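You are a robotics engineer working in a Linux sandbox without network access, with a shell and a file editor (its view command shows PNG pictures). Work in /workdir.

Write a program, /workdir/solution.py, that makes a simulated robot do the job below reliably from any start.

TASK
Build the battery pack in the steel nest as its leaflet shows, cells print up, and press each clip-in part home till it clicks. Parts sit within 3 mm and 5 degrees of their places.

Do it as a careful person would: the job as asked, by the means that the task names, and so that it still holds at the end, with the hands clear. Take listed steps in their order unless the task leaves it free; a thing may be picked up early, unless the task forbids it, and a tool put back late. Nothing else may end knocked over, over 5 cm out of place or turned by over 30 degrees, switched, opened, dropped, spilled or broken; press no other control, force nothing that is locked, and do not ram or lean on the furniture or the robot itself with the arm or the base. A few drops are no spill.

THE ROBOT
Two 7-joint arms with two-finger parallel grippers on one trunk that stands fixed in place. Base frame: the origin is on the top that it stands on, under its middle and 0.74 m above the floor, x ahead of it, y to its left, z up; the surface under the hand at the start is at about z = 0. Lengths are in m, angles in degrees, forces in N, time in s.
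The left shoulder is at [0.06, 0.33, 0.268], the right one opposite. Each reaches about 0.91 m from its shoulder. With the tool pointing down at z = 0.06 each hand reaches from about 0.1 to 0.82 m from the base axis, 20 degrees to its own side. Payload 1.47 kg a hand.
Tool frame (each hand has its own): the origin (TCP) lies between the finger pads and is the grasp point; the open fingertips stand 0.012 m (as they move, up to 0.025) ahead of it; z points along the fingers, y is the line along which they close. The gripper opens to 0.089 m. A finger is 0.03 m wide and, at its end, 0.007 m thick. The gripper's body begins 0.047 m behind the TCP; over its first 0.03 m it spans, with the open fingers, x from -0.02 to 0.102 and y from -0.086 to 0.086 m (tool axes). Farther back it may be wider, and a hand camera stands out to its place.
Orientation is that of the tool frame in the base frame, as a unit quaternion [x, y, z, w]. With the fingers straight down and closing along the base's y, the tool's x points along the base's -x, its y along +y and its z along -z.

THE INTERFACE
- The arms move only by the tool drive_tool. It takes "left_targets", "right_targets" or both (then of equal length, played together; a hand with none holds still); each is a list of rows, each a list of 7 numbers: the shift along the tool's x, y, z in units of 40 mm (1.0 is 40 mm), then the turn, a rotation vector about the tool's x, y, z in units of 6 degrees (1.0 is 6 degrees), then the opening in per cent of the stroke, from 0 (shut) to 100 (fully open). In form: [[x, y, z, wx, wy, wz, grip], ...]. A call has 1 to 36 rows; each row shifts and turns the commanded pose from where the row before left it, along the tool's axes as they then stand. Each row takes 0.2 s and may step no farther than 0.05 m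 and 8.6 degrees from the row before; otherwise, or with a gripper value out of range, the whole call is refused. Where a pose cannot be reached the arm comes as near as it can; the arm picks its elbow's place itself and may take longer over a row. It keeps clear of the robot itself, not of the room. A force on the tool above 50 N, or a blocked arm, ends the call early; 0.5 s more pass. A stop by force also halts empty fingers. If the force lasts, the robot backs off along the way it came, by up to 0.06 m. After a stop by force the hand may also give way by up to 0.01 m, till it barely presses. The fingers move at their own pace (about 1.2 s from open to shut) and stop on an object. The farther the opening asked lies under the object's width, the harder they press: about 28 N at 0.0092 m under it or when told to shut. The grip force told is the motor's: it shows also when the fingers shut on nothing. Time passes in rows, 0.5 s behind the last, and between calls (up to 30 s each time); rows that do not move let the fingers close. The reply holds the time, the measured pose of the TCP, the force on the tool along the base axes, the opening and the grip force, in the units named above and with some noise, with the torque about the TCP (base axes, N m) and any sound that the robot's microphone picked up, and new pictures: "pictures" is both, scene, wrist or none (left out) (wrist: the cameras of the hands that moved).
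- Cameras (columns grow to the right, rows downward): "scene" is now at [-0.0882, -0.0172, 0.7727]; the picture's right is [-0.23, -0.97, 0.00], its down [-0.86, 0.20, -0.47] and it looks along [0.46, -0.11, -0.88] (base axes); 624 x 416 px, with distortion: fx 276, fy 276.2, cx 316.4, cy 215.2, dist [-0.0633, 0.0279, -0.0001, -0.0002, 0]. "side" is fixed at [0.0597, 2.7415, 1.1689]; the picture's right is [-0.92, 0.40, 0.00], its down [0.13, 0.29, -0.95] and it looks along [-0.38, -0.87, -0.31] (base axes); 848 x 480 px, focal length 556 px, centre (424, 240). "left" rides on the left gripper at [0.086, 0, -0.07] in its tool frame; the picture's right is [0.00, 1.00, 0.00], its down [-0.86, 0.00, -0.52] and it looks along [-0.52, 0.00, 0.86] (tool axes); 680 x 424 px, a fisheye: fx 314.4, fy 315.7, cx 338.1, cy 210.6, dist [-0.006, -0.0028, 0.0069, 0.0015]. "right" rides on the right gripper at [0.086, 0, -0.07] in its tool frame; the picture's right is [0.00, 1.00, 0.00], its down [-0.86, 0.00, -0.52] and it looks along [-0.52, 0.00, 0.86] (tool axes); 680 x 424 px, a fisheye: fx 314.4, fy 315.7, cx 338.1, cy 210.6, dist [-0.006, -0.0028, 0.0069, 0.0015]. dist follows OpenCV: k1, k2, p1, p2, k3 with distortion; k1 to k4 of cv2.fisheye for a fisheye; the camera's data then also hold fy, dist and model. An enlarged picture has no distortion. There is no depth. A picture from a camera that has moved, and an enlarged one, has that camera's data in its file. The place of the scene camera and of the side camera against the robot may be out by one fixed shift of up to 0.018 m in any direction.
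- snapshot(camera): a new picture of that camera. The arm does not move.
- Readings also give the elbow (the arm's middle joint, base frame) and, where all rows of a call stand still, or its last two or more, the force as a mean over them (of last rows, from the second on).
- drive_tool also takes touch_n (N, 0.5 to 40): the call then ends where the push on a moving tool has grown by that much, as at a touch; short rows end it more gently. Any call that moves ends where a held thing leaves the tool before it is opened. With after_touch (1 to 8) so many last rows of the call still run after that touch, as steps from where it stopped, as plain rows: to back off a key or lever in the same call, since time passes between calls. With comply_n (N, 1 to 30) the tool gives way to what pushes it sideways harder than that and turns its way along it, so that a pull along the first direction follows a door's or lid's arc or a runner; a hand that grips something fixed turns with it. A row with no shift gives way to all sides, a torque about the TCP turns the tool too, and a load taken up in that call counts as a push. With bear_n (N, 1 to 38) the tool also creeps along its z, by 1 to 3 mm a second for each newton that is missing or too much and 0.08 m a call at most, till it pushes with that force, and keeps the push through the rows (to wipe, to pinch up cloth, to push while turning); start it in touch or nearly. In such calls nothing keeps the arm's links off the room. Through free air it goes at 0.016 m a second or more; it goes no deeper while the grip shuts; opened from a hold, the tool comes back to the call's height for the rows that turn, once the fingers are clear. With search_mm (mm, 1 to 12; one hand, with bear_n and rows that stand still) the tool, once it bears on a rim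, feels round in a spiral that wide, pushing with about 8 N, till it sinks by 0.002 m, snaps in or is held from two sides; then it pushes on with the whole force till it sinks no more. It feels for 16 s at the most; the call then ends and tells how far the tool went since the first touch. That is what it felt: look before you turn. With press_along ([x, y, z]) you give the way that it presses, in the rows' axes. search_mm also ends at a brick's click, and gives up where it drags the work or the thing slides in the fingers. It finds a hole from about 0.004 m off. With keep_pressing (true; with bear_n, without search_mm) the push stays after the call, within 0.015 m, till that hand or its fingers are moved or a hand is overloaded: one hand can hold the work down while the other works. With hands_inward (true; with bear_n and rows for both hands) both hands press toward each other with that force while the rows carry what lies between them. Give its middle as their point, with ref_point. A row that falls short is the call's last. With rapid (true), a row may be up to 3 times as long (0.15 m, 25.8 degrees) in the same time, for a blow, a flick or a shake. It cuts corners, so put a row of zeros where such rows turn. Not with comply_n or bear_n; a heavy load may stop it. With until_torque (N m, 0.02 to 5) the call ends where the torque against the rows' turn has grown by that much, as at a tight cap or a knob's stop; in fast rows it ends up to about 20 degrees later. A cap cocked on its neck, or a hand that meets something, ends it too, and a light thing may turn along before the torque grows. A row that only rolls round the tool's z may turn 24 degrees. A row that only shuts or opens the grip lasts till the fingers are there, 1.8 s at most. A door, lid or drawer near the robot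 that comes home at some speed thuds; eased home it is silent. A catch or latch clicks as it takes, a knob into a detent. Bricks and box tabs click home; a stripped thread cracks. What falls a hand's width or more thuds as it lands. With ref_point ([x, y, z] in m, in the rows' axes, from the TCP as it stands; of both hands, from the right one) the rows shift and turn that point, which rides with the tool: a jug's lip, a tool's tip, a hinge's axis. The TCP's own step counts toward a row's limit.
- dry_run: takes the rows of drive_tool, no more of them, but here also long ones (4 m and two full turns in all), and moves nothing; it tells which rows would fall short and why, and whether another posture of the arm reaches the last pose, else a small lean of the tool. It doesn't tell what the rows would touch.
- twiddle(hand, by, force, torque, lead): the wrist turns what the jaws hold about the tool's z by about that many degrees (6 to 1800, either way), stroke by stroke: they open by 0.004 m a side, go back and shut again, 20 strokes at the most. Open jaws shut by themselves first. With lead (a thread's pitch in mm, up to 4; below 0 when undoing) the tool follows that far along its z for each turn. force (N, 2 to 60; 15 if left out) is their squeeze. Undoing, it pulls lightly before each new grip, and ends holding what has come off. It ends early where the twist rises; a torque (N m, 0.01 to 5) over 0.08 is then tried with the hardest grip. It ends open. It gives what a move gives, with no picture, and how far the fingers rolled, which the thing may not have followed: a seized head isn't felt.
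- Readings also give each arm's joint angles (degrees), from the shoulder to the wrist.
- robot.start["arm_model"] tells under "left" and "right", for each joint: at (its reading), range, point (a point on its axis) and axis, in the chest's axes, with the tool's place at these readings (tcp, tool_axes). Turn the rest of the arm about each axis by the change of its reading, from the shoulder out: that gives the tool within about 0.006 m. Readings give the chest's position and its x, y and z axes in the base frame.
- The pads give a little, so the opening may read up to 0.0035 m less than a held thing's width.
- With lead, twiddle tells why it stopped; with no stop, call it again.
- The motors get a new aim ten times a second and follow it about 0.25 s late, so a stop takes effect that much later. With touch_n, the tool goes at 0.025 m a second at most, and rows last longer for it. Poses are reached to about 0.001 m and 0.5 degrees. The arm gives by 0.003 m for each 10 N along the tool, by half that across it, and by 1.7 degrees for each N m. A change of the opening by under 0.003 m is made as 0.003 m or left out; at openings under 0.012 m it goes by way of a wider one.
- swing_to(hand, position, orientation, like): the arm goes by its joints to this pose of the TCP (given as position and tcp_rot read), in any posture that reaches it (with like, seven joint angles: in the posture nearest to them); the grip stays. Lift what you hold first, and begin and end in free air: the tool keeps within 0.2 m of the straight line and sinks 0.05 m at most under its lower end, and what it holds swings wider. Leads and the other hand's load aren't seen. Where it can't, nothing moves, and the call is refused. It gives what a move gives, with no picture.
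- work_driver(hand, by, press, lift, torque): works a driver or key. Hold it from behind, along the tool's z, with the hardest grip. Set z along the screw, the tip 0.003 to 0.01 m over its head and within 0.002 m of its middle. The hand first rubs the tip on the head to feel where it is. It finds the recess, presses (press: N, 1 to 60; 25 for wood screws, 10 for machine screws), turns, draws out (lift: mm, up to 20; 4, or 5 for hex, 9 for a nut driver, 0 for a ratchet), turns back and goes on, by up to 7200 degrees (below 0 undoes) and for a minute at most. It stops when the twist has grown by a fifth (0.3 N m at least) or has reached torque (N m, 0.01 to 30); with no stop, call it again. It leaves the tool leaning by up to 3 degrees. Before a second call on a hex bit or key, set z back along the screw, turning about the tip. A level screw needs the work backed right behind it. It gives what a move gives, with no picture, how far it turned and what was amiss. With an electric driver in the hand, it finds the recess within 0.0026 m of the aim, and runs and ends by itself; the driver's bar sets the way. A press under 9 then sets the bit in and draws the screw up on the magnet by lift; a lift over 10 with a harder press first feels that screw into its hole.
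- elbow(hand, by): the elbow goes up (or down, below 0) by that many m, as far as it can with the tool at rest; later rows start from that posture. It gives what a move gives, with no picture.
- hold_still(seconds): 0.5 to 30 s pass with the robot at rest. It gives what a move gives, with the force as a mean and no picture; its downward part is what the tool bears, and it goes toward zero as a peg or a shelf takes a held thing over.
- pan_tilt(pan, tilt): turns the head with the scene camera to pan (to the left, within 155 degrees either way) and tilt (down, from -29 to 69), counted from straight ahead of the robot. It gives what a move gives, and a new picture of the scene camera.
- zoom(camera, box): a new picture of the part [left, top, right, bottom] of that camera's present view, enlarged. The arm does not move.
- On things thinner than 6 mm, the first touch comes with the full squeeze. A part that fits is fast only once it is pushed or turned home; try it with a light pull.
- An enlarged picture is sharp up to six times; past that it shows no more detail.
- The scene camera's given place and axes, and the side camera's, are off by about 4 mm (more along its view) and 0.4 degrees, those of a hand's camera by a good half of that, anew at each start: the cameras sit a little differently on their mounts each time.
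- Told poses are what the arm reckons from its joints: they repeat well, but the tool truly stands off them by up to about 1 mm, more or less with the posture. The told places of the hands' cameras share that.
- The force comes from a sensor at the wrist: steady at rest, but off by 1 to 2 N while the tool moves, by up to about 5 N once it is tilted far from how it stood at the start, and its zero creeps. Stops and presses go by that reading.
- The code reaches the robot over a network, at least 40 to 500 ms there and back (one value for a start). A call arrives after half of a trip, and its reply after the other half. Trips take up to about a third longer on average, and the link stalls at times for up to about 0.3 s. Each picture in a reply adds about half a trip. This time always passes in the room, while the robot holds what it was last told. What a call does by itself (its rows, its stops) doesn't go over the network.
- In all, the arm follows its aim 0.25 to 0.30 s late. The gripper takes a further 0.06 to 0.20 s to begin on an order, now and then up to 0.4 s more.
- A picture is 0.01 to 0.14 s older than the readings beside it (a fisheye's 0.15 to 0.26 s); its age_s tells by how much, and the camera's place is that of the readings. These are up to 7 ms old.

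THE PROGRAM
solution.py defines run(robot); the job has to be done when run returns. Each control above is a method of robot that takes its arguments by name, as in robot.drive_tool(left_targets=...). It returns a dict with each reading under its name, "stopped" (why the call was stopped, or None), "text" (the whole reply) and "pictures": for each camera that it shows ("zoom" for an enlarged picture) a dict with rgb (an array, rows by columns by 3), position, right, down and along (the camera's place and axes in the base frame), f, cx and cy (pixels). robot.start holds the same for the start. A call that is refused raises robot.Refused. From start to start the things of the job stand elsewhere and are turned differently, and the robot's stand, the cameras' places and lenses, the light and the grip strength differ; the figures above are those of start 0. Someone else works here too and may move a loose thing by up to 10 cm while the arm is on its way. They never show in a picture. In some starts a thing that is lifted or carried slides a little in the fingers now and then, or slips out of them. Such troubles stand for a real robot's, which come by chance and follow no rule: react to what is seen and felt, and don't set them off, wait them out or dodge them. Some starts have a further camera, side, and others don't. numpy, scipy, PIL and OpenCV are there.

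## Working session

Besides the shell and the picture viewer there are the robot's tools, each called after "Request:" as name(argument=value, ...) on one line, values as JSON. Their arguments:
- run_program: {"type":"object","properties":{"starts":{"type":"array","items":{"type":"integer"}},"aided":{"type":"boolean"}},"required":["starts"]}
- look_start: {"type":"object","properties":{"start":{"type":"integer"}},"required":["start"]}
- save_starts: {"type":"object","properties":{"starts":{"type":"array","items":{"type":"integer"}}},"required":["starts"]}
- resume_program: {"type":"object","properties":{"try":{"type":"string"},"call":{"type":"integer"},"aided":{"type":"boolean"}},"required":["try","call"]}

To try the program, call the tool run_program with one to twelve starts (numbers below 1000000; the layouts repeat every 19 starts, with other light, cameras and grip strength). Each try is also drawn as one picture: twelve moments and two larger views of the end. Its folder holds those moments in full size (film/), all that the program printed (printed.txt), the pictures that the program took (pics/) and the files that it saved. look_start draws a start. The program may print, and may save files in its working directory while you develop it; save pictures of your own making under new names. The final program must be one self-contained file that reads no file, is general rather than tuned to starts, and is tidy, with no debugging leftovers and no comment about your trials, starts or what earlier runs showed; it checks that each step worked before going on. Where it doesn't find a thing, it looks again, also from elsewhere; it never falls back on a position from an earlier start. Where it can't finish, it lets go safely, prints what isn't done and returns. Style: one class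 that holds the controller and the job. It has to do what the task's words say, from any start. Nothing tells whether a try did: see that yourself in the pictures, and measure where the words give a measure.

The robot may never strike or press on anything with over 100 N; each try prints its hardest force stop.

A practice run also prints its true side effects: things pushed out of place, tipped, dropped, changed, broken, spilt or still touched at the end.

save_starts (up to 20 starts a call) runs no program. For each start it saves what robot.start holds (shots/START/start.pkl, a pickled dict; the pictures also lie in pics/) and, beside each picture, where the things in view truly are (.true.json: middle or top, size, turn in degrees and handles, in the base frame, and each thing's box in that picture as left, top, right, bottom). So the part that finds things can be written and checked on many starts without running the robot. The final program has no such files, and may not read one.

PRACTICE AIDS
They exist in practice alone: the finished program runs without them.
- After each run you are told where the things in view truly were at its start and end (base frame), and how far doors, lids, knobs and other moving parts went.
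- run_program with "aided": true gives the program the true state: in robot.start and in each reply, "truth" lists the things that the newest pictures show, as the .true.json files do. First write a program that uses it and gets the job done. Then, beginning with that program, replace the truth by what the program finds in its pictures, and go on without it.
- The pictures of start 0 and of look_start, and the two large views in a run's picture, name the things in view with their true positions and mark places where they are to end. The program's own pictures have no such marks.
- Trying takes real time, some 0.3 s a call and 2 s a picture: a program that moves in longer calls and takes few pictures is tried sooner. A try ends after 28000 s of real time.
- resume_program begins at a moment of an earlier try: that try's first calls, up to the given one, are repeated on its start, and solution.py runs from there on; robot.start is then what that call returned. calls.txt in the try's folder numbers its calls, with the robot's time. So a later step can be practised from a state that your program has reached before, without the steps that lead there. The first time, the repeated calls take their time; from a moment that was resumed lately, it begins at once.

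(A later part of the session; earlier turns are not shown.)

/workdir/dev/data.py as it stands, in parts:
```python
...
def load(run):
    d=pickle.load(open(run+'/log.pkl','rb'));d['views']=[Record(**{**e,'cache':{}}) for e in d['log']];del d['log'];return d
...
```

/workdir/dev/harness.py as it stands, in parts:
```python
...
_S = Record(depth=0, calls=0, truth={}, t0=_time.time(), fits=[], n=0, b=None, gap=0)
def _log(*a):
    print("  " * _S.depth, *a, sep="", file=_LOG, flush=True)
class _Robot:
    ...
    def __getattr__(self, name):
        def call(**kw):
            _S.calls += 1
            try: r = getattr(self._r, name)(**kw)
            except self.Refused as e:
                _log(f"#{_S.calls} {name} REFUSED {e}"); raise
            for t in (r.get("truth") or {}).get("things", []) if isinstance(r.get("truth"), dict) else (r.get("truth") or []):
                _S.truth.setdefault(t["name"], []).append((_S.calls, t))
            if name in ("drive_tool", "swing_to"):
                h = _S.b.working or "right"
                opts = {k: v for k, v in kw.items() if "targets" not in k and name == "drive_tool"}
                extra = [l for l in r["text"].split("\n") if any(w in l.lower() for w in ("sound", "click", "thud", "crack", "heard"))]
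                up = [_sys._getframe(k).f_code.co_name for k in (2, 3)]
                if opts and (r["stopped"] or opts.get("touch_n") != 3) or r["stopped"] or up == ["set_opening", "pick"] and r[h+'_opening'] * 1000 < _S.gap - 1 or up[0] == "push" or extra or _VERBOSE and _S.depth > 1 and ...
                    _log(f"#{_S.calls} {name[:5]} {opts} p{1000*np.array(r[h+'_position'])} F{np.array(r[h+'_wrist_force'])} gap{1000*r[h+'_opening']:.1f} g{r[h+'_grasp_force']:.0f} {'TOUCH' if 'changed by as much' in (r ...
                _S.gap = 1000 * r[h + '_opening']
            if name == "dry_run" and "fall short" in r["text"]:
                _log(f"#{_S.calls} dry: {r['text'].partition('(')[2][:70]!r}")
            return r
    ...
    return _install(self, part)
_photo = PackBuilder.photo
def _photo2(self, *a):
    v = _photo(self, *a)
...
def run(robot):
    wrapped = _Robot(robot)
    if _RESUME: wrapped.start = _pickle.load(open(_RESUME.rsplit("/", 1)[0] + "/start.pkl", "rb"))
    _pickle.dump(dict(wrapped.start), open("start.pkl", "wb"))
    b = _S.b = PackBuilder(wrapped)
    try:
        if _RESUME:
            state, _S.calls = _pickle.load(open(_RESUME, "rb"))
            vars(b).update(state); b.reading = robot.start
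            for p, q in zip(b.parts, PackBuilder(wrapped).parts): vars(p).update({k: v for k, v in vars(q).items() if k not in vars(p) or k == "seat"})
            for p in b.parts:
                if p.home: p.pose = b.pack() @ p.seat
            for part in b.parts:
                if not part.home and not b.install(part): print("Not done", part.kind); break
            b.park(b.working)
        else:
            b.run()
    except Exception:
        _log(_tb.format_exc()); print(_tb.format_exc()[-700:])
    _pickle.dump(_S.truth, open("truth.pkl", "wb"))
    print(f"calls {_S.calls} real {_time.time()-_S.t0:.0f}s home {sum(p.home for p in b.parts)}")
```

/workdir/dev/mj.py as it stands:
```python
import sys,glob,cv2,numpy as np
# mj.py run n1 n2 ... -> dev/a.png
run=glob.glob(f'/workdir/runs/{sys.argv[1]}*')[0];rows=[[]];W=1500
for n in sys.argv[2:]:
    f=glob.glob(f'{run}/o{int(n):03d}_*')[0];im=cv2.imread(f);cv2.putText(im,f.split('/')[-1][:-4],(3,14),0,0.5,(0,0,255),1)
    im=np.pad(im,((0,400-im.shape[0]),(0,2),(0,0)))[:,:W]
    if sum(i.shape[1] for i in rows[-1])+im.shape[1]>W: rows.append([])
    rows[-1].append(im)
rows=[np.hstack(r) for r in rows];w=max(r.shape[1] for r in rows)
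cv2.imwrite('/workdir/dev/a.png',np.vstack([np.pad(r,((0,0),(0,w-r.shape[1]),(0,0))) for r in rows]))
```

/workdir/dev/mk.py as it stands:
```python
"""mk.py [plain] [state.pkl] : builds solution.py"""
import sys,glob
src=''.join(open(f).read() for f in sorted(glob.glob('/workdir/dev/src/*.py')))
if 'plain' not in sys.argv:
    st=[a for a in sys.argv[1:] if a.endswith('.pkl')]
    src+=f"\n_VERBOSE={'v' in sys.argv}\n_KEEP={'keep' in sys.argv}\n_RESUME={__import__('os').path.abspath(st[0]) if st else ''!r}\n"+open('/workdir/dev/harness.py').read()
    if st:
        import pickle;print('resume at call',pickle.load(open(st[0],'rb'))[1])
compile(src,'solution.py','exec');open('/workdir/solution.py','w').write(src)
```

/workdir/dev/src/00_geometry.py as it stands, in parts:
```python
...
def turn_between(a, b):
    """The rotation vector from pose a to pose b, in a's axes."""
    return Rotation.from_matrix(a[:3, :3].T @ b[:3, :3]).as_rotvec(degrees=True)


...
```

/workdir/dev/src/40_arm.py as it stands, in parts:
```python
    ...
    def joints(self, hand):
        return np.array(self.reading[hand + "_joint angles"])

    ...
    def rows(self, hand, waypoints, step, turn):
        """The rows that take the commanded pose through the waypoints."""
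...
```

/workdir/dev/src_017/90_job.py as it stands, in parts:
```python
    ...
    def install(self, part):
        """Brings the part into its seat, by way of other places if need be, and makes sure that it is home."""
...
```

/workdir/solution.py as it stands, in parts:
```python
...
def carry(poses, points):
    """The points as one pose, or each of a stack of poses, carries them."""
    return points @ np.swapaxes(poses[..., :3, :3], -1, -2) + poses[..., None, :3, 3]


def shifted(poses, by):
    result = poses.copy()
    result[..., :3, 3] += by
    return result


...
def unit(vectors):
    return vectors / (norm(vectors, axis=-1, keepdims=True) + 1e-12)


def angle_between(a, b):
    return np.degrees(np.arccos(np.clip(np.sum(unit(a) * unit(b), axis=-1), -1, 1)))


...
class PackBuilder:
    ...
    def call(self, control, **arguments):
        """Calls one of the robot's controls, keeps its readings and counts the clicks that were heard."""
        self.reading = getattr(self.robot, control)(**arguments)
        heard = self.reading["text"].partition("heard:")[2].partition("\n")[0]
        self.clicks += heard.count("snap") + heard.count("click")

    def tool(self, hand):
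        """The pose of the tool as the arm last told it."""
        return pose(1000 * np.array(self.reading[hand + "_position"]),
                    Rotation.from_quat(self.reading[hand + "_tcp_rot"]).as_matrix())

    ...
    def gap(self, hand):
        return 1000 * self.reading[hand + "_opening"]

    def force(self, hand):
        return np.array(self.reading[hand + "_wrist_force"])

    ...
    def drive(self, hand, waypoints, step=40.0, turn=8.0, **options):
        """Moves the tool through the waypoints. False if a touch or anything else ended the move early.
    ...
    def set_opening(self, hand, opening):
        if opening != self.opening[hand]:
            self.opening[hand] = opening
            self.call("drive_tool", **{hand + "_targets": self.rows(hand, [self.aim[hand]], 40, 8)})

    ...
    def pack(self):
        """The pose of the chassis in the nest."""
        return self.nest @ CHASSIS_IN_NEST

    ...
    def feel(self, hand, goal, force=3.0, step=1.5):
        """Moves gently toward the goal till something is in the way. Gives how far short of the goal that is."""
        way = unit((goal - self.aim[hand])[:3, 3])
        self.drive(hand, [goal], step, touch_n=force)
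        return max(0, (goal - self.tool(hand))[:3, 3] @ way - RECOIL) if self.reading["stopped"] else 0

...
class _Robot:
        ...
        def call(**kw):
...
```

```bash
cd /workdir/runs; for d in 022_start{57,58,59,63,66,69,70,72,74,75}; do echo -n "$d: "; sed -n '/^install(fuse/,/^install(cover/p' $d/log.txt | awk '/SEAT/{f=1} f' | grep -A1 "touch_n': 11" | grep feel | head -3 | tr -d '\n' | sed -e 's/  */ /g'; echo; done; cd ../dev; sed -n '/^install(fuse/,/^install(cover/p' ../runs/022_start59/log.txt | awk '/SEAT/{f=1} f' | head -32 | cut -c1-170; python mj.py 022_start59 92 94 95 96 97
```

```text
022_start57:  feel(right) -> 4.73
022_start58:  feel(right) -> 4.53 feel(right) -> 5.28 feel(right) -> 6.37
022_start59:  feel(right) -> 4.57 feel(right) -> 3.95 feel(right) -> 4.00
022_start63:  feel(right) -> 4.86
022_start66:  feel(right) -> 4.76
022_start69:  feel(right) -> 5.72
022_start70:  feel(right) -> 3.32
022_start72:  feel(right) -> 5.50
022_start74:  feel(right) -> 5.20
022_start75:  feel(right) -> 6.07
  best_plan(fuse) -> right SEAT cost3.1 w19.0 lean10/10 tip[11.2  0.  14.8]
  pick(fuse) @646 t1387
    #647 drive {} p[ 325.5 -356.4  103.4] F[-0.1  0.1 -0.3] gap25.9 g0  
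    fit pick o089 e0.60 c0.96 ev0.27 st0 [251.5  26.    0.5]r[   0.    -0.  -179.8] d[ 0.2 -1.3 -0.4]
    #655 drive {'touch_n': 2.5} p[ 296.1 -324.4   45.1] F[ 0.6 -0.1 -0.1] gap25.9 g0  
    #657 drive {} p[ 295.9 -324.3   45.1] F[ 0.1  0.  -0.2] gap19.2 g16  
    fit <genexpr> o090 e0.74 c1.00 ev0.48 st6 [251.8  25.6  32.1]r[ -4.   -1.6 179.4] d[ 0.3 -0.6 -0.8]
  <measure_load -> True [-14.8   0.2  37.9]r[177.9   1.5  18.7]
  bring([.]) @660 t1410
      fit sight o091 e0.81 c0.76 ev1.83 st1 [ 0.6  1.6 15.5]r[-0.   0.   0.2] d[ 1.6 -0.6  0.5]
      fit <genexpr> o092 e0.75 c1.00 ev0.48 st1 [38.8  1.1 71.6]r[  0.8  -1.4 179.4] d[ 0.1  0.  -0.1]
    <measure_load -> True [-14.4   0.3  37.5]r[177.3   1.5  19. ]
      #669 drive {'touch_n': 11} p[ 271.2 -111.4   80.4] F[ 0.2 -0.1  0.7] gap19.2 g16 TOUCH 
      feel(right) -> 4.57
  inspect(fuse) @671 t1438
    fit inspect o093 e0.79 c0.99 ev0.67 st1 [ 0. -0.  0.]r[-0. -0.  0.] d[-0. -0.  0.]
    fit inspect o094 e0.49 c0.00 ev0.15 st2 [39.3 -0.8 28.3]r[ 0.4 -3.4 -0. ] d[-0.8 -0.3 -1.3]
  <inspect -> None LOST
  locate(fuse) @680 t1449
    spot(fuse) -> False None
    survey([fuse]) @684 t1454
      spot(fuse) -> True [29.4 -0.2 50. ]r[ 112.4    7.8 -130.8]
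    <survey -> []
    identify o095 e0.79 c0.96 ev0.67 st4 [30.  -0.6 48.8]r[ 112.9    8.8 -131.3] mk-0.0
  <locate -> True [30.  -0.6 47.4]r[ 112.9    8.8 -131.3]
  best_plan(fuse) -> right holder cost7.9 w19.0 lean51/30 tip[-10.3   0.    7. ]
  pick(fuse) @717 t1502
    #718 drive {} p[ 291.6 -127.6  147. ] F[-0.1 -0.5 -0.2] gap25.6 g0  
    fit pick o096 e0.87 c0.99 ev0.44 st2 [30.9 -0.7 48.8]r[ 113.     8.4 -131.2] d[-0.1 -0.8  1.4]
    #725 drive {'touch_n': 2.5} p[265.7 -87.4  79.8] F[ 0.3 -0.2  0.5] gap25.6 g0 TOUCH 
    feel(right) -> 1.61
    #727 drive {} p[265.4 -85.9  80.8] F[0.  0.  0.1] gap19.2 g16  
```

View /workdir/dev/a.png

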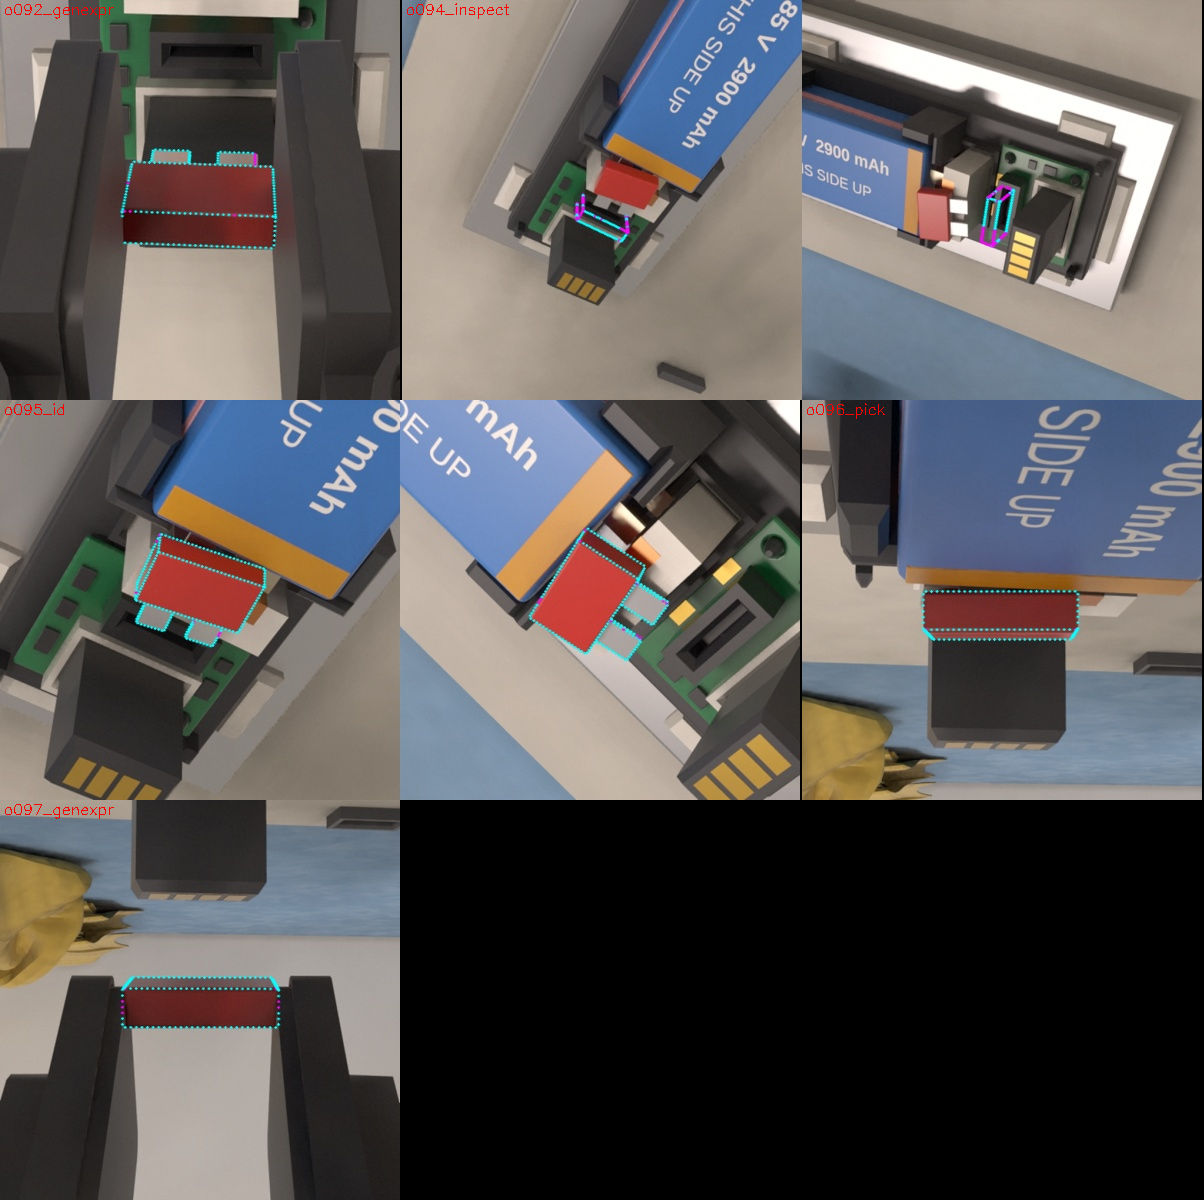

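```bash
cd /workdir/dev; python - <<'EOF'
import pickle
t=pickle.load(open('../runs/022_start59/truth.pkl','rb'))
print([x for x in t['fuse'] if 660<x[0]<690][:4])
EOF
cat > t_fuse.py <<'EOF'

import pickle
def run(robot):
    np.set_printoptions(suppress=True, precision=1, linewidth=200)
    class R: pass
    r=R(); r.start=pickle.load(open('/workdir/runs/022_start59/start.pkl','rb')); r.Refused=robot.Refused
    for n in ('drive_tool','zoom','hold_still','dry_run'): setattr(r,n,getattr(robot,n))
    b=PackBuilder(r); state,_=pickle.load(open('/workdir/runs/022_start59/state7.pkl','rb')); vars(b).update(state); b.reading=robot.start
    h='right'; b.aim[h]=b.tool(h); b.opening[h]=14; ims=[]
    def show(tag):
        lens=r.start['pictures'][h]
        seen=carry(inv(b.tool(h)@b.mount[h]),carry(b.pack(),np.array([[39,0,30.]])))[0]
        m=[lens['cx'],lens['cy']]+lens['f']*np.radians(angle_between(seen,Z))*unit(seen[:2])
        b.call('hold_still',seconds=0.5)
        z=robot.zoom(camera=h,box=[m[0]-55,m[1]-55,m[0]+55,m[1]+55])
        im=cv2.resize(z['pictures']['zoom']['rgb'],(330,330));cv2.putText(im,tag,(3,14),0,0.5,(255,0,0),1);ims.append(im)
        tr=z.get('truth'); tr=tr.get('things',[]) if isinstance(tr,dict) else tr or []
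        print(tag,b.tool(h)[:3,3],b.force(h),b.gap(h),[{k:v for k,v in t.items() if k not in('box','name','size')} for t in tr if t['name']=='fuse'])
    VARIANT
    while len(ims)%4: ims.append(ims[0]*0)
    cv2.imwrite('exp.png',np.vstack([np.hstack(ims[k:k+4]) for k in range(0,len(ims),4)])[...,::-1])
EOF
cat > mkx.sh <<'EOF'
#!/bin/bash
# mkx.sh template variantfile
cd /workdir/dev; python mk.py plain; python - "$1" "$2" <<'PY'
import sys
t=open(sys.argv[1]).read().replace('    VARIANT\n',''.join('    '+l for l in open(sys.argv[2])))
open('/workdir/solution.py','a').write(t);compile(open('/workdir/solution.py').read(),'s','exec')
PY
EOF
chmod +x mkx.sh
cat > v.txt <<'EOF'
show('above')
print(b.feel(h,shifted(b.aim[h],(74.8-b.aim[h][2,3])*Z),11,1.2),b.reading['text'][:600]); show('pushed')
b.set_opening(h,26); show('opened')
for k in range(5):
    b.drive(h,[shifted(b.aim[h],4*Z)],8); show(f'up{k}')
EOF
./mkx.sh t_fuse.py v.txt
```

```text
[(661, {'name': 'fuse', 'centre': [0.295, -0.33, 0.051], 'size': [0.005, 0.019, 0.018], 'yaw': 90.0, 'tilt': 4, 'foot_top_z': [0.041, 0.061]}), (662, {'name': 'fuse', 'centre': [0.271, -0.116, 0.091], 'size': [0.005, 0.019, 0.018], 'yaw': 90.0, 'tilt': 2, 'foot_top_z': [0.082, 0.101]}), (663, {'name': 'fuse', 'centre': [0.271, -0.117, 0.091], 'size': [0.005, 0.019, 0.018], 'yaw': 90.0, 'tilt': 2, 'foot_top_z': [0.082, 0.101]}), (664, {'name': 'fuse', 'centre': [0.271, -0.117, 0.091], 'size': [0.005, 0.019, 0.018], 'yaw': 90.0, 'tilt': 2, 'foot_top_z': [0.082, 0.101]})]
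```

Request:
resume_program(try="022_start59", call=668, aided=true)

```text
start 59: the program ran to its end; ended at 1125 s after 23 calls; force stops 0; side effects: none; picture: runs/023_start59/film.png
truly, at the start (base frame, m): pack chassis middle [0.239, 0.192, 0.023], turned 119.0 degrees; pack cell middle [0.111, -0.16, 0.005], turned 85.0 degrees; spacer pad middle [0.452, -0.081, 0.01], turned 10.0 degrees; pack cell middle [0.299, -0.241, 0.013], turned -90.0 degrees; protection board middle [0.447, -0.24, 0.021], turned -90.0 degrees; tab bridge middle [0.246, -0.348, 0.013], turned -129.0 degrees; terminal block middle [0.48, -0.329, 0.014], turned -4.0 degrees; fuse middle [0.203, -0.11, 0.011], turned 167.0 degrees; pack cover middle [0.451, 0.104, 0.023], turned -90.0 degrees; terminal cap middle [0.44, -0.33, 0.014], turned -90.0 degrees; new anvil middle [0.365, 0.25, 0.019], turned -90.0 degrees; anvil holder middle [0.365, 0.25, 0.005], turned -90.0 degrees; pack kit board middle [0.335, -0.08, 0.008], turned -90.0 degrees; assembly nest middle [0.27, -0.08, 0.018], turned -90.0 degrees; stop bar middle [0.293, 0.4, 0.096], turned -90.0 degrees; pack leaflet middle [0.646, -0.163, 0.133], turned -92.0 degrees
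truly, at the end (base frame, m): pack chassis middle [0.271, -0.08, 0.038], turned -90.0 degrees; pack cell middle [0.272, -0.056, 0.051], turned -90.0 degrees; spacer pad middle [0.272, -0.053, 0.043], turned -90.0 degrees; pack cell middle [0.271, -0.056, 0.036], turned -89.0 degrees; protection board middle [0.271, -0.128, 0.039], turned -90.0 degrees; tab bridge middle [0.271, -0.103, 0.043], turned -91.0 degrees; terminal block middle [0.271, -0.136, 0.053], turned -90.0 degrees; fuse middle [0.271, -0.119, 0.053], turned 91.0 degrees; pack cover middle [0.451, 0.104, 0.023], turned -90.0 degrees; terminal cap middle [0.441, -0.33, 0.014], turned -90.0 degrees; assembly nest middle [0.271, -0.08, 0.018], turned -90.0 degrees; pack kit board middle [0.336, -0.08, 0.008], turned -90.0 degrees; pack leaflet middle [0.646, -0.163, 0.133], turned -92.0 degrees; new anvil middle [0.365, 0.25, 0.019], turned -90.0 degrees; anvil holder middle [0.365, 0.25, 0.005], turned -90.0 degrees; stop bar middle [0.293, 0.4, 0.096], turned -90.0 degrees
above [ 271.7 -113.6  117.2] [ 0.2 -0.2 -0.3] 19.2 [{'centre': [0.271, -0.118, 0.09], 'yaw': 91.0, 'tilt': 1, 'foot_top_z': [0.081, 0.099]}]
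0 clock: 1111.5
left_position: [0.1643, 0.7146, 0.33]
left_tcp_rot: [0.866, -0.499, 0.0, -0.002]
left_wrist_force: [-0.5, -0.3, 0.1]
left_torque: [0.05, -0.08, 0.01]
left_opening: 0.089
left_grasp_force: 0.1
left_joint angles: [-2.5, -33.8, -54.5, 115.1, -27.2, 86.3, -110.0]
left_elbow: [-0.0791, 0.3671, 0.5278]
right_position: [0.2716, -0.1152, 0.0797]
right_tcp_rot: [0.695, 0.711, 0.067, -0.086]
right_wrist_force: [-0.6, 0.7, 7.0]
right_torque: [-0.04, 0.06, 0.01]
right_opening: 0.0192
right_grasp_force: 16.2
right_joint angles: [60.4, -21.9, -22.3, 167.9, 5.6, 26.1, -57.0]
right_elbow: [0.046
pushed [ 271.6 -115.2   79.7] [-0.6  0.8  6.9] 19.2 [{'centre': [0.271, -0.119, 0.053], 'yaw': 91.0, 'tilt': 2, 'foot_top_z': [0.043, 0.062]}]
opened [ 271.7 -115.1   79.8] [ 0.3 -0.1  0.2] 26.200000000000003 [{'centre': [0.271, -0.119, 0.053], 'yaw': 91.0, 'tilt': 2, 'foot_top_z': [0.043, 0.062]}]
up0 [ 271.  -115.5   80.3] [ 0.1  0.  -0.1] 26.200000000000003 [{'centre': [0.271, -0.119, 0.053], 'yaw': 91.0, 'tilt': 2, 'foot_top_z': [0.043, 0.062]}]
up1 [ 270.8 -115.9   84.6] [ 0.3  0.2 -0.2] 26.200000000000003 [{'centre': [0.271, -0.119, 0.053], 'yaw': 91.0, 'tilt': 2, 'foot_top_z': [0.043, 0.062]}]
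up2 [ 270.5 -115.8   88.4] [ 0.2  0.  -0.2] 26.200000000000003 [{'centre': [0.271, -0.119, 0.053], 'yaw': 91.0, 'tilt': 2, 'foot_top_z': [0.043, 0.062]}]
up3 [ 270.6 -114.9   92.5] [ 0.  -0.1 -0.2] 26.200000000000003 [{'centre': [0.271, -0.119, 0.053], 'yaw': 91.0, 'tilt': 2, 'foot_top_z': [0.043, 0.062]}]
up4 [ 270.4 -114.8   96.6] [ 0.2 -0.4 -0.3] 26.200000000000003 [{'centre': [0.271, -0.119, 0.053], 'yaw': 91.0, 'tilt': 2, 'foot_top_z': [0.043, 0.062]}]
```

```bash
cd /workdir/dev; cat > v.txt <<'EOF'
print(b.tool(h)[:3,3])
b.drive(h,[shifted(b.aim[h],(90-b.aim[h][2,3])*Z)],1.2,touch_n=11); print(b.tool(h)[:3,3],b.force(h),b.reading['stopped'])
for z in range(88,73,-2):
    goal=shifted(b.aim[h],-2*Z)
    b.call('drive_tool',right_targets=b.rows(h,[goal],1.0,8)); b.aim[h]=goal
    print(z,b.tool(h)[:3,3],b.force(h),b.reading['stopped'],b.joints(h),b.reading['text'].split('head pan')[-1][-200:].replace('\n','|') if z<79 else '')
show('pushed')
b.set_opening(h,26); show('opened')
b.call('hold_still',seconds=2); show('waited')
EOF
./mkx.sh t_fuse.py v.txt
```

```text
(no output)
```

Request:
resume_program(try="022_start59", call=668, aided=true)

```text
start 59: the program ran to its end; ended at 1123 s after 17 calls; force stops 0; side effects: none; picture: runs/024_start59/film.png
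truly, at the start (base frame, m): pack chassis middle [0.239, 0.192, 0.023], turned 119.0 degrees; pack cell middle [0.111, -0.16, 0.005], turned 85.0 degrees; spacer pad middle [0.452, -0.081, 0.01], turned 10.0 degrees; pack cell middle [0.299, -0.241, 0.013], turned -90.0 degrees; protection board middle [0.447, -0.24, 0.021], turned -90.0 degrees; tab bridge middle [0.246, -0.348, 0.013], turned -129.0 degrees; terminal block middle [0.48, -0.329, 0.014], turned -4.0 degrees; fuse middle [0.203, -0.11, 0.011], turned 167.0 degrees; pack cover middle [0.451, 0.104, 0.023], turned -90.0 degrees; terminal cap middle [0.44, -0.33, 0.014], turned -90.0 degrees; new anvil middle [0.365, 0.25, 0.019], turned -90.0 degrees; anvil holder middle [0.365, 0.25, 0.005], turned -90.0 degrees; pack kit board middle [0.335, -0.08, 0.008], turned -90.0 degrees; assembly nest middle [0.27, -0.08, 0.018], turned -90.0 degrees; stop bar middle [0.293, 0.4, 0.096], turned -90.0 degrees; pack leaflet middle [0.646, -0.163, 0.133], turned -92.0 degrees
truly, at the end (base frame, m): pack chassis middle [0.271, -0.08, 0.038], turned -90.0 degrees; pack cell middle [0.271, -0.054, 0.051], turned -90.0 degrees; pack cell middle [0.271, -0.054, 0.036], turned -90.0 degrees; protection board middle [0.271, -0.128, 0.039], turned -90.0 degrees; tab bridge middle [0.271, -0.102, 0.043], turned -91.0 degrees; terminal block middle [0.271, -0.136, 0.053], turned -90.0 degrees; fuse middle [0.271, -0.118, 0.052], turned 91.0 degrees; pack cover middle [0.451, 0.104, 0.023], turned -90.0 degrees; assembly nest middle [0.271, -0.08, 0.018], turned -90.0 degrees; pack kit board middle [0.336, -0.08, 0.008], turned -90.0 degrees; pack leaflet middle [0.646, -0.163, 0.133], turned -92.0 degrees; new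 anvil middle [0.365, 0.25, 0.019], turned -90.0 degrees; anvil holder middle [0.365, 0.25, 0.005], turned -90.0 degrees; stop bar middle [0.293, 0.4, 0.096], turned -90.0 degrees; upper die shoe middle [0.287, 0.4, 0.073], turned -90.0 degrees; knurled nut middle [0.242, 0.4, 0.055], turned -90.0 degrees
[ 271.7 -113.6  117.2]
[ 271.3 -114.    89.1] [ 0.1 -0.1 -0.1] None
88 [ 271.3 -114.    87. ] [-0.1  0.  -0.2] None [ 59.7 -23.3 -21.4 167.3   4.7  28.2 -56. ] 
86 [ 271.1 -114.3   84.9] [ 0.6 -0.3  0. ] None [ 59.9 -22.8 -21.6 167.4   5.   27.6 -56.2] 
84 [ 271.5 -113.9   82.6] [0.4 0.1 0.3] None [ 60.1 -22.3 -21.8 167.5   5.3  27.  -56.5] 
82 [ 270.9 -113.8   81.6] [ 1.3 -0.4  1.5] None [ 60.2 -22.2 -21.8 167.7   5.4  26.6 -56.5] 
80 [ 270.9 -114.1   80.1] [-0.5 -0.9  4.6] None [ 60.5 -21.7 -22.  167.6   5.7  26.3 -56.8] 
78 [ 270.9 -113.9   79.5] [-1.8 -1.4  7.8] None [ 60.6 -21.5 -22.1 167.6   5.8  26.3 -56.8] , tilt: [-5.4, 63.4]
76 [ 271.1 -113.6   79. ] [-1.3 -2.9 11. ] None [ 60.6 -21.3 -22.  167.6   5.8  26.  -56.7] , tilt: [-5.4, 63.4]
74 [ 271.4 -113.6   78.5] [-3.2 -2.  14.9] None [ 60.7 -21.3 -22.2 167.7   6.   25.7 -57. ] , tilt: [-5.4, 63.4]
pushed [ 271.7 -113.4   78.5] [-3.6 -2.4 15.8] 19.2 [{'centre': [0.271, -0.118, 0.051], 'yaw': 91.0, 'tilt': 4, 'foot_top_z': [0.042, 0.061]}]
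opened [ 271.2 -113.9   78.6] [ 0.3  0.  -0.2] 26.200000000000003 [{'centre': [0.271, -0.118, 0.052], 'yaw': 91.0, 'tilt': 4, 'foot_top_z': [0.042, 0.061]}]
waited [ 271.2 -113.9   78.6] [ 0.2  0.  -0.2] 26.200000000000003 [{'centre': [0.271, -0.118, 0.052], 'yaw': 91.0, 'tilt': 4, 'foot_top_z': [0.042, 0.061]}]
```

```bash
cd /workdir/dev; sed -n 660,672p ../runs/022_start59/calls.txt; cat > v.txt <<'EOF'
print(b.feel(h,shifted(b.aim[h],(72.5-b.aim[h][2,3])*Z),11,1.25),b.reading['stopped'],b.tool(h)[:3,3],b.force(h)); show('pushed')
b.set_opening(h,26); show('opened')
b.drive(h,[shifted(b.aim[h],35*Z)],8); show('up')
EOF
./mkx.sh t_fuse.py v.txt
```

```text
660 1094.5 s zoom
661 1094.8 s dry_run
662 1098.5 s drive_tool
663 1099.6 s hold_still
664 1099.6 s zoom
665 1100.8 s hold_still
666 1100.9 s zoom
667 1101.8 s drive_tool
668 1102.5 s drive_tool
669 1110.2 s drive_tool
670 1111.3 s drive_tool
671 1112.7 s drive_tool
672 1114.7 s drive_tool
```

Request:
resume_program(try="022_start59", call=668, aided=true)

```text
start 59: the program ran to its end; ended at 1116 s after 9 calls; force stops 0; side effects: none; picture: runs/025_start59/film.png
truly, at the start (base frame, m): pack chassis middle [0.239, 0.192, 0.023], turned 119.0 degrees; pack cell middle [0.111, -0.16, 0.005], turned 85.0 degrees; spacer pad middle [0.452, -0.081, 0.01], turned 10.0 degrees; pack cell middle [0.299, -0.241, 0.013], turned -90.0 degrees; protection board middle [0.447, -0.24, 0.021], turned -90.0 degrees; tab bridge middle [0.246, -0.348, 0.013], turned -129.0 degrees; terminal block middle [0.48, -0.329, 0.014], turned -4.0 degrees; fuse middle [0.203, -0.11, 0.011], turned 167.0 degrees; pack cover middle [0.451, 0.104, 0.023], turned -90.0 degrees; terminal cap middle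 [0.44, -0.33, 0.014], turned -90.0 degrees; new anvil middle [0.365, 0.25, 0.019], turned -90.0 degrees; anvil holder middle [0.365, 0.25, 0.005], turned -90.0 degrees; pack kit board middle [0.335, -0.08, 0.008], turned -90.0 degrees; assembly nest middle [0.27, -0.08, 0.018], turned -90.0 degrees; stop bar middle [0.293, 0.4, 0.096], turned -90.0 degrees; pack leaflet middle [0.646, -0.163, 0.133], turned -92.0 degrees
truly, at the end (base frame, m): pack chassis middle [0.27, -0.08, 0.038], turned -90.0 degrees; pack cell middle [0.271, -0.055, 0.051], turned -90.0 degrees; pack cell middle [0.271, -0.055, 0.036], turned -90.0 degrees; protection board middle [0.27, -0.128, 0.039], turned -90.0 degrees; tab bridge middle [0.27, -0.102, 0.043], turned -91.0 degrees; terminal block middle [0.271, -0.136, 0.053], turned -90.0 degrees; fuse middle [0.27, -0.118, 0.052], turned 91.0 degrees; pack cover middle [0.451, 0.104, 0.023], turned -90.0 degrees; assembly nest middle [0.271, -0.08, 0.018], turned -90.0 degrees; pack kit board middle [0.336, -0.08, 0.008], turned -90.0 degrees; pack leaflet middle [0.646, -0.163, 0.133], turned -92.0 degrees; new anvil middle [0.365, 0.25, 0.019], turned -90.0 degrees; anvil holder middle [0.365, 0.25, 0.005], turned -90.0 degrees; stop bar middle [0.293, 0.4, 0.096], turned -90.0 degrees; upper die shoe middle [0.287, 0.4, 0.073], turned -90.0 degrees; knurled nut middle [0.242, 0.4, 0.055], turned -90.0 degrees
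5.499999999999854 stopped in row 36 (right hand): the force on the tool changed by as much as was asked; the commanded pose now lies on the row's line, as far along as the tool got [ 271.1 -114.4   79. ] [ 0.1 -0.7  0.2]
pushed [ 271.4 -114.2   79. ] [ 0.4 -0.5 -0.8] 19.2 [{'centre': [0.271, -0.119, 0.052], 'yaw': 91.0, 'tilt': 2, 'foot_top_z': [0.043, 0.061]}]
opened [ 270.4 -114.2   78.8] [ 0.4 -0.2 -0.1] 26.200000000000003 [{'centre': [0.27, -0.118, 0.052], 'yaw': 91.0, 'tilt': 2, 'foot_top_z': [0.043, 0.061]}]
up [ 271.  -115.2  113.7] [ 0.3 -0.4  0. ] 26.200000000000003 [{'centre': [0.27, -0.118, 0.052], 'yaw': 91.0, 'tilt': 2, 'foot_top_z': [0.043, 0.061]}]
```

```bash
cd /workdir/dev; cat > v.txt <<'EOF'
print(robot.start['stopped'],b.tool(h),robot.start['right_torque']); show('pushed')
b.set_opening(h,26); show('opened')
for k in range(3):
    b.drive(h,[shifted(b.aim[h],8*Z)],8); show(f'up{k}')
EOF
./mkx.sh t_fuse.py v.txt
```

```text
(no output)
```

Request:
resume_program(try="022_start59", call=669, aided=true)

```text
start 59: the program ran to its end; ended at 1119 s after 14 calls; force stops 0; side effects: none; picture: runs/026_start59/film.png
truly, at the start (base frame, m): pack chassis middle [0.239, 0.192, 0.023], turned 119.0 degrees; pack cell middle [0.111, -0.16, 0.005], turned 85.0 degrees; spacer pad middle [0.452, -0.081, 0.01], turned 10.0 degrees; pack cell middle [0.299, -0.241, 0.013], turned -90.0 degrees; protection board middle [0.447, -0.24, 0.021], turned -90.0 degrees; tab bridge middle [0.246, -0.348, 0.013], turned -129.0 degrees; terminal block middle [0.48, -0.329, 0.014], turned -4.0 degrees; fuse middle [0.203, -0.11, 0.011], turned 167.0 degrees; pack cover middle [0.451, 0.104, 0.023], turned -90.0 degrees; terminal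 cap middle [0.44, -0.33, 0.014], turned -90.0 degrees; new anvil middle [0.365, 0.25, 0.019], turned -90.0 degrees; anvil holder middle [0.365, 0.25, 0.005], turned -90.0 degrees; pack kit board middle [0.335, -0.08, 0.008], turned -90.0 degrees; assembly nest middle [0.27, -0.08, 0.018], turned -90.0 degrees; stop bar middle [0.293, 0.4, 0.096], turned -90.0 degrees; pack leaflet middle [0.646, -0.163, 0.133], turned -92.0 degrees
truly, at the end (base frame, m): pack chassis middle [0.271, -0.08, 0.038], turned -90.0 degrees; pack cell middle [0.271, -0.056, 0.051], turned -90.0 degrees; pack cell middle [0.271, -0.056, 0.036], turned -89.0 degrees; protection board middle [0.271, -0.128, 0.039], turned -90.0 degrees; tab bridge middle [0.271, -0.102, 0.043], turned -91.0 degrees; terminal block middle [0.271, -0.136, 0.053], turned -90.0 degrees; fuse middle [0.268, -0.124, 0.049], turned 90.0 degrees; pack cover middle [0.451, 0.104, 0.023], turned -90.0 degrees; assembly nest middle [0.271, -0.08, 0.018], turned -90.0 degrees; pack kit board middle [0.336, -0.08, 0.008], turned -90.0 degrees; pack leaflet middle [0.646, -0.163, 0.133], turned -92.0 degrees; new anvil middle [0.365, 0.25, 0.019], turned -90.0 degrees; anvil holder middle [0.365, 0.25, 0.005], turned -90.0 degrees; stop bar middle [0.293, 0.4, 0.096], turned -90.0 degrees; upper die shoe middle [0.287, 0.4, 0.073], turned -90.0 degrees; knurled nut middle [0.242, 0.4, 0.055], turned -90.0 degrees
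stopped in row 35 (right hand): the force on the tool changed by as much as was asked; the commanded pose now lies on the row's line, as far along as the tool got [[  -0.     1.    -0.   271.4]
 [   1.     0.     0.2 -111.4]
 [   0.2   -0.    -1.    80.4]
 [   0.     0.     0.     1. ]] [0.03, 0.04, 0.01]
pushed [ 271.3 -111.4   80.4] [ 0.1 -0.2  0.5] 19.2 [{'centre': [0.271, -0.116, 0.053], 'yaw': 91.0, 'tilt': 2, 'foot_top_z': [0.044, 0.063]}]
opened [ 270.2 -111.3   80.5] [ 0.3  0.2 -0.2] 26.200000000000003 [{'centre': [0.268, -0.124, 0.049], 'yaw': 90.0, 'tilt': 73, 'foot_top_z': [0.038, 0.061]}]
up0 [ 270.7 -111.7   87.9] [ 0.1  0.1 -0.2] 26.200000000000003 [{'centre': [0.268, -0.124, 0.049], 'yaw': 90.0, 'tilt': 73, 'foot_top_z': [0.038, 0.061]}]
up1 [ 270.5 -111.9   96.2] [ 0.3  0.  -0.2] 26.200000000000003 [{'centre': [0.268, -0.124, 0.049], 'yaw': 90.0, 'tilt': 73, 'foot_top_z': [0.038, 0.061]}]
up2 [ 270.7 -111.3  104.2] [ 0.2  0.  -0.1] 26.200000000000003 [{'centre': [0.268, -0.124, 0.049], 'yaw': 90.0, 'tilt': 73, 'foot_top_z': [0.038, 0.061]}]
```

```bash
ls /workdir/runs | tail -2; cp /workdir/runs/026_start59/exp.png /workdir/dev/a.png
```

```text
025_start59
026_start59
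```

View /workdir/dev/a.png

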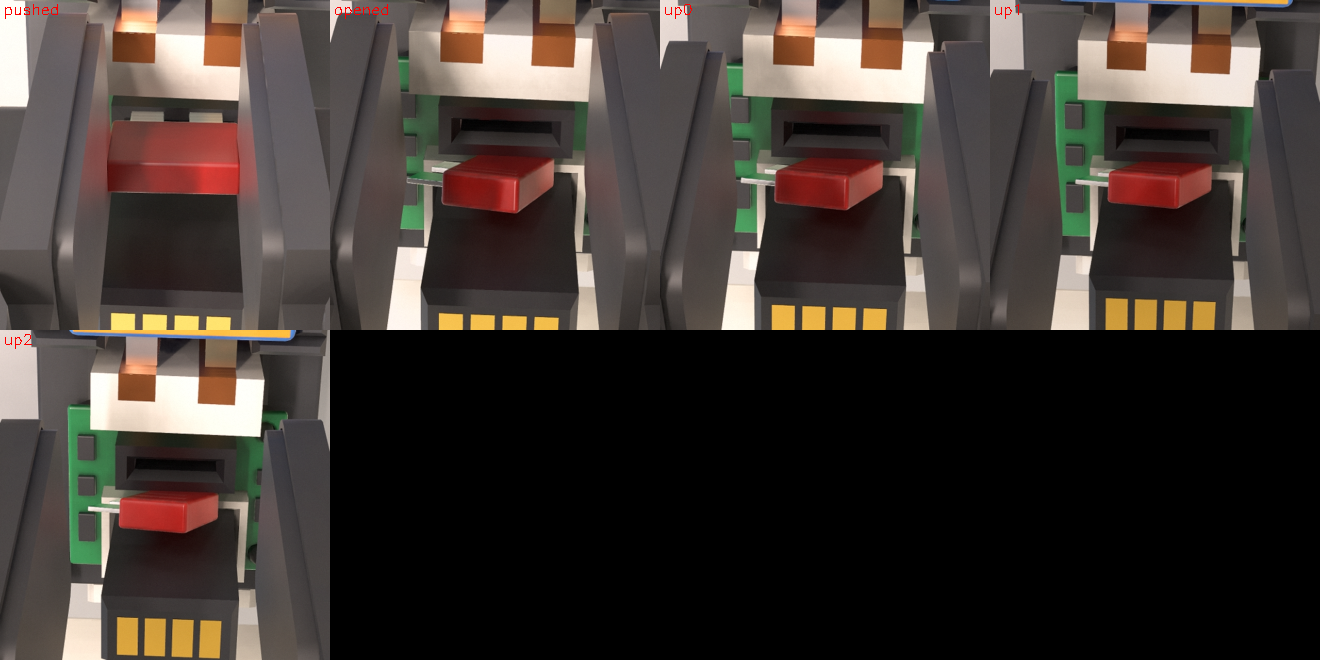

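```bash
cd /workdir/runs; ls 022_start59 | grep -v "^o[0-9]"; python - <<'EOF'
import pickle
t=pickle.load(open('022_start59/truth.pkl','rb'))
for n in ('fuse','protection board','terminal block'):
    print(n,[(c,x['centre'],x.get('tilt')) for c,x in t[n] if 655<c<680])
EOF
cd ../dev; python mk.py v ../runs/022_start59/state7.pkl; grep -n "install(fuse" ../runs/022_start59/log.txt
```

```text
calls.txt
film
film.png
log.txt
pics
printed.txt
solution.py
start.pkl
state0.pkl
state1.pkl
state2.pkl
state3.pkl
state4.pkl
state5.pkl
state6.pkl
state7.pkl
state8.pkl
state9.pkl
truth.pkl
fuse [(656, [0.296, -0.33, 0.017], 5), (657, [0.296, -0.33, 0.018], 4), (658, [0.295, -0.33, 0.051], 4), (659, [0.295, -0.33, 0.051], 4), (660, [0.295, -0.33, 0.051], 4), (661, [0.295, -0.33, 0.051], 4), (662, [0.271, -0.116, 0.091], 2), (663, [0.271, -0.117, 0.091], 2), (664, [0.271, -0.117, 0.091], 2), (665, [0.271, -0.117, 0.091], 2), (666, [0.271, -0.117, 0.091], 2), (667, [0.271, -0.118, 0.09], 1), (668, [0.271, -0.118, 0.09], 1), (669, [0.271, -0.116, 0.053], 2), (670, [0.268, -0.101, 0.057], 80), (671, [0.268, -0.101, 0.057], 80), (672, [0.268, -0.101, 0.057], 80), (673, [0.268, -0.101, 0.057], 80), (674, [0.268, -0.101, 0.057], 80), (675, [0.268, -0.101, 0.057], 80), (676, [0.268, -0.101, 0.057], 80), (677, [0.268, -0.101, 0.057], 80), (678, [0.268, -0.101, 0.057], 80), (679, [0.268, -0.101, 0.057], 80)]
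protection board [(656, [0.271, -0.128, 0.039], 0), (657, [0.271, -0.128, 0.039], 0), (658, [0.271, -0.128, 0.039], 0), (659, [0.271, -0.128, 0.039], 0), (660, [0.271, -0.128, 0.039], 0), (661, [0.271, -0.128, 0.039], 0), (662, [0.271, -0.128, 0.039], 0), (663, [0.271, -0.128, 0.039], 0), (664, [0.271, -0.128, 0.039], 0), (665, [0.271, -0.128, 0.039], 0), (666, [0.271, -0.128, 0.039], 0), (667, [0.271, -0.128, 0.039], 0), (668, [0.271, -0.128, 0.039], 0), (669, [0.271, -0.128, 0.039], 0), (670, [0.271, -0.128, 0.039], 0), (671, [0.271, -0.128, 0.039], 0), (672, [0.271, -0.128, 0.039], 0), (673, [0.271, -0.128, 0.039], 0), (674, [0.271, -0.128, 0.039], 0), (675, [0.271, -0.128, 0.039], 0), (676, [0.271, -0.128, 0.039], 0), (677, [0.271, -0.128, 0.039], 0), (678, [0.271, -0.128, 0.039], 0), (679, [0.271, -0.128, 0.039], 0)]
terminal block [(656, [0.271, -0.136, 0.053], 0), (657, [0.271, -0.136, 0.053], 0), (658, [0.271, -0.136, 0.053], 0), (659, [0.271, -0.136, 0.053], 0), (660, [0.271, -0.136, 0.053], 0), (661, [0.271, -0.136, 0.053], 0), (662, [0.271, -0.136, 0.053], 0), (663, [0.271, -0.136, 0.053], 0), (664, [0.271, -0.136, 0.053], 0), (665, [0.271, -0.136, 0.053], 0), (666, [0.271, -0.136, 0.053], 0), (667, [0.271, -0.136, 0.053], 0), (668, [0.271, -0.136, 0.053], 0), (669, [0.271, -0.136, 0.053], 0), (670, [0.271, -0.136, 0.053], 0), (671, [0.271, -0.136, 0.053], 0), (672, [0.271, -0.136, 0.053], 0), (673, [0.271, -0.136, 0.053], 0), (674, [0.271, -0.136, 0.053], 0), (675, [0.271, -0.136, 0.053], 0), (676, [0.271, -0.136, 0.053], 0), (677, [0.271, -0.136, 0.053], 0), (678, [0.271, -0.136, 0.053], 0), (679, [0.271, -0.136, 0.053], 0)]
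resume at call 577
285:install(fuse) @577 t1250
```

```bash
cd /workdir/dev; python - <<'EOF'
s=open('harness.py').read()
s=s.replace("_photo = PackBuilder.photo\n",'''_drive = PackBuilder.drive
def _drive2(self, hand, ways, *a, **k):
    before = self.aim[hand]
    r = _drive(self, hand, ways, *a, **k)
    if _VERBOSE and self.load:
        _log(f"DRV#{_S.calls} from{before[:3,3]} to{ways[-1][:3,3]} err{(self.tool(hand)-ways[-1])[:3,3]} rot{turn_between(ways[-1],self.tool(hand))} n{self.agreed[hand]} F{self.force(hand)}")
    return r
PackBuilder.drive = _drive2
_photo = PackBuilder.photo
''')
s=s.replace(" or extra or _VERBOSE and _S.depth > 1 and _S.b.load:"," or extra:")
s=s.replace("""if not part.home and not b.install(part): print("Not done", part.kind); break""","""if not part.home and not b.install(part): print("Not done", part.kind); break
                if _ONE and part.home and _S.calls > first: break""").replace("            for part in b.parts:\n                if not part.home and","            first = _S.calls\n            for part in b.parts:\n                if not part.home and")
open('harness.py','w').write(s)
s=open('mk.py').read()
s=s.replace("_KEEP={'keep' in sys.argv}","_KEEP={'keep' in sys.argv}\\n_ONE={'one' in sys.argv}")
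open('mk.py','w').write(s)
EOF
python mk.py v one ../runs/022_start59/state7.pkl
```

```text
resume at call 577
```

Request:
resume_program(try="022_start59", call=577, aided=true)

```text
start 59: the program ran to its end; ended at 1160 s after 126 calls; force stops 0; side effects: none; picture: runs/027_start59/film.png
truly, at the start (base frame, m): pack chassis middle [0.239, 0.192, 0.023], turned 119.0 degrees; pack cell middle [0.111, -0.16, 0.005], turned 85.0 degrees; spacer pad middle [0.452, -0.081, 0.01], turned 10.0 degrees; pack cell middle [0.299, -0.241, 0.013], turned -90.0 degrees; protection board middle [0.447, -0.24, 0.021], turned -90.0 degrees; tab bridge middle [0.246, -0.348, 0.013], turned -129.0 degrees; terminal block middle [0.48, -0.329, 0.014], turned -4.0 degrees; fuse middle [0.203, -0.11, 0.011], turned 167.0 degrees; pack cover middle [0.451, 0.104, 0.023], turned -90.0 degrees; terminal cap middle [0.44, -0.33, 0.014], turned -90.0 degrees; new anvil middle [0.365, 0.25, 0.019], turned -90.0 degrees; anvil holder middle [0.365, 0.25, 0.005], turned -90.0 degrees; pack kit board middle [0.335, -0.08, 0.008], turned -90.0 degrees; assembly nest middle [0.27, -0.08, 0.018], turned -90.0 degrees; stop bar middle [0.293, 0.4, 0.096], turned -90.0 degrees; pack leaflet middle [0.646, -0.163, 0.133], turned -92.0 degrees
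truly, at the end (base frame, m): pack chassis middle [0.271, -0.08, 0.038], turned -90.0 degrees; pack cell middle [0.271, -0.055, 0.051], turned -90.0 degrees; spacer pad middle [0.271, -0.052, 0.043], turned -90.0 degrees; pack cell middle [0.271, -0.055, 0.036], turned -89.0 degrees; protection board middle [0.271, -0.128, 0.039], turned -90.0 degrees; tab bridge middle [0.271, -0.102, 0.043], turned -91.0 degrees; terminal block middle [0.271, -0.136, 0.053], turned -90.0 degrees; fuse middle [0.271, -0.119, 0.047], turned 90.0 degrees; pack cover middle [0.451, 0.104, 0.023], turned -90.0 degrees; terminal cap middle [0.44, -0.33, 0.014], turned -90.0 degrees; folded work t-shirt middle [0.124, -0.829, 0.029], turned -89.0 degrees; work t-shirt middle [0.134, -0.544, 0.046], its own corners (two of the hem, then the upper outer ends) [[0.092, -0.641, 0.002], [0.11, -0.61, 0.002], [0.174, -0.641, 0.031], [0.16, -0.639, 0.004]], the middle of its top edge [0.156, -0.485, 0.079], 12% lying open; folded work t-shirt middle [0.141, -0.824, 0.009], turned -91.0 degrees; stop bar middle [0.293, 0.4, 0.096], turned -90.0 degrees; upper die shoe middle [0.287, 0.4, 0.073], turned -90.0 degrees; knurled nut middle [0.242, 0.4, 0.055], turned -90.0 degrees
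calls 703 real 1096s home 8
```

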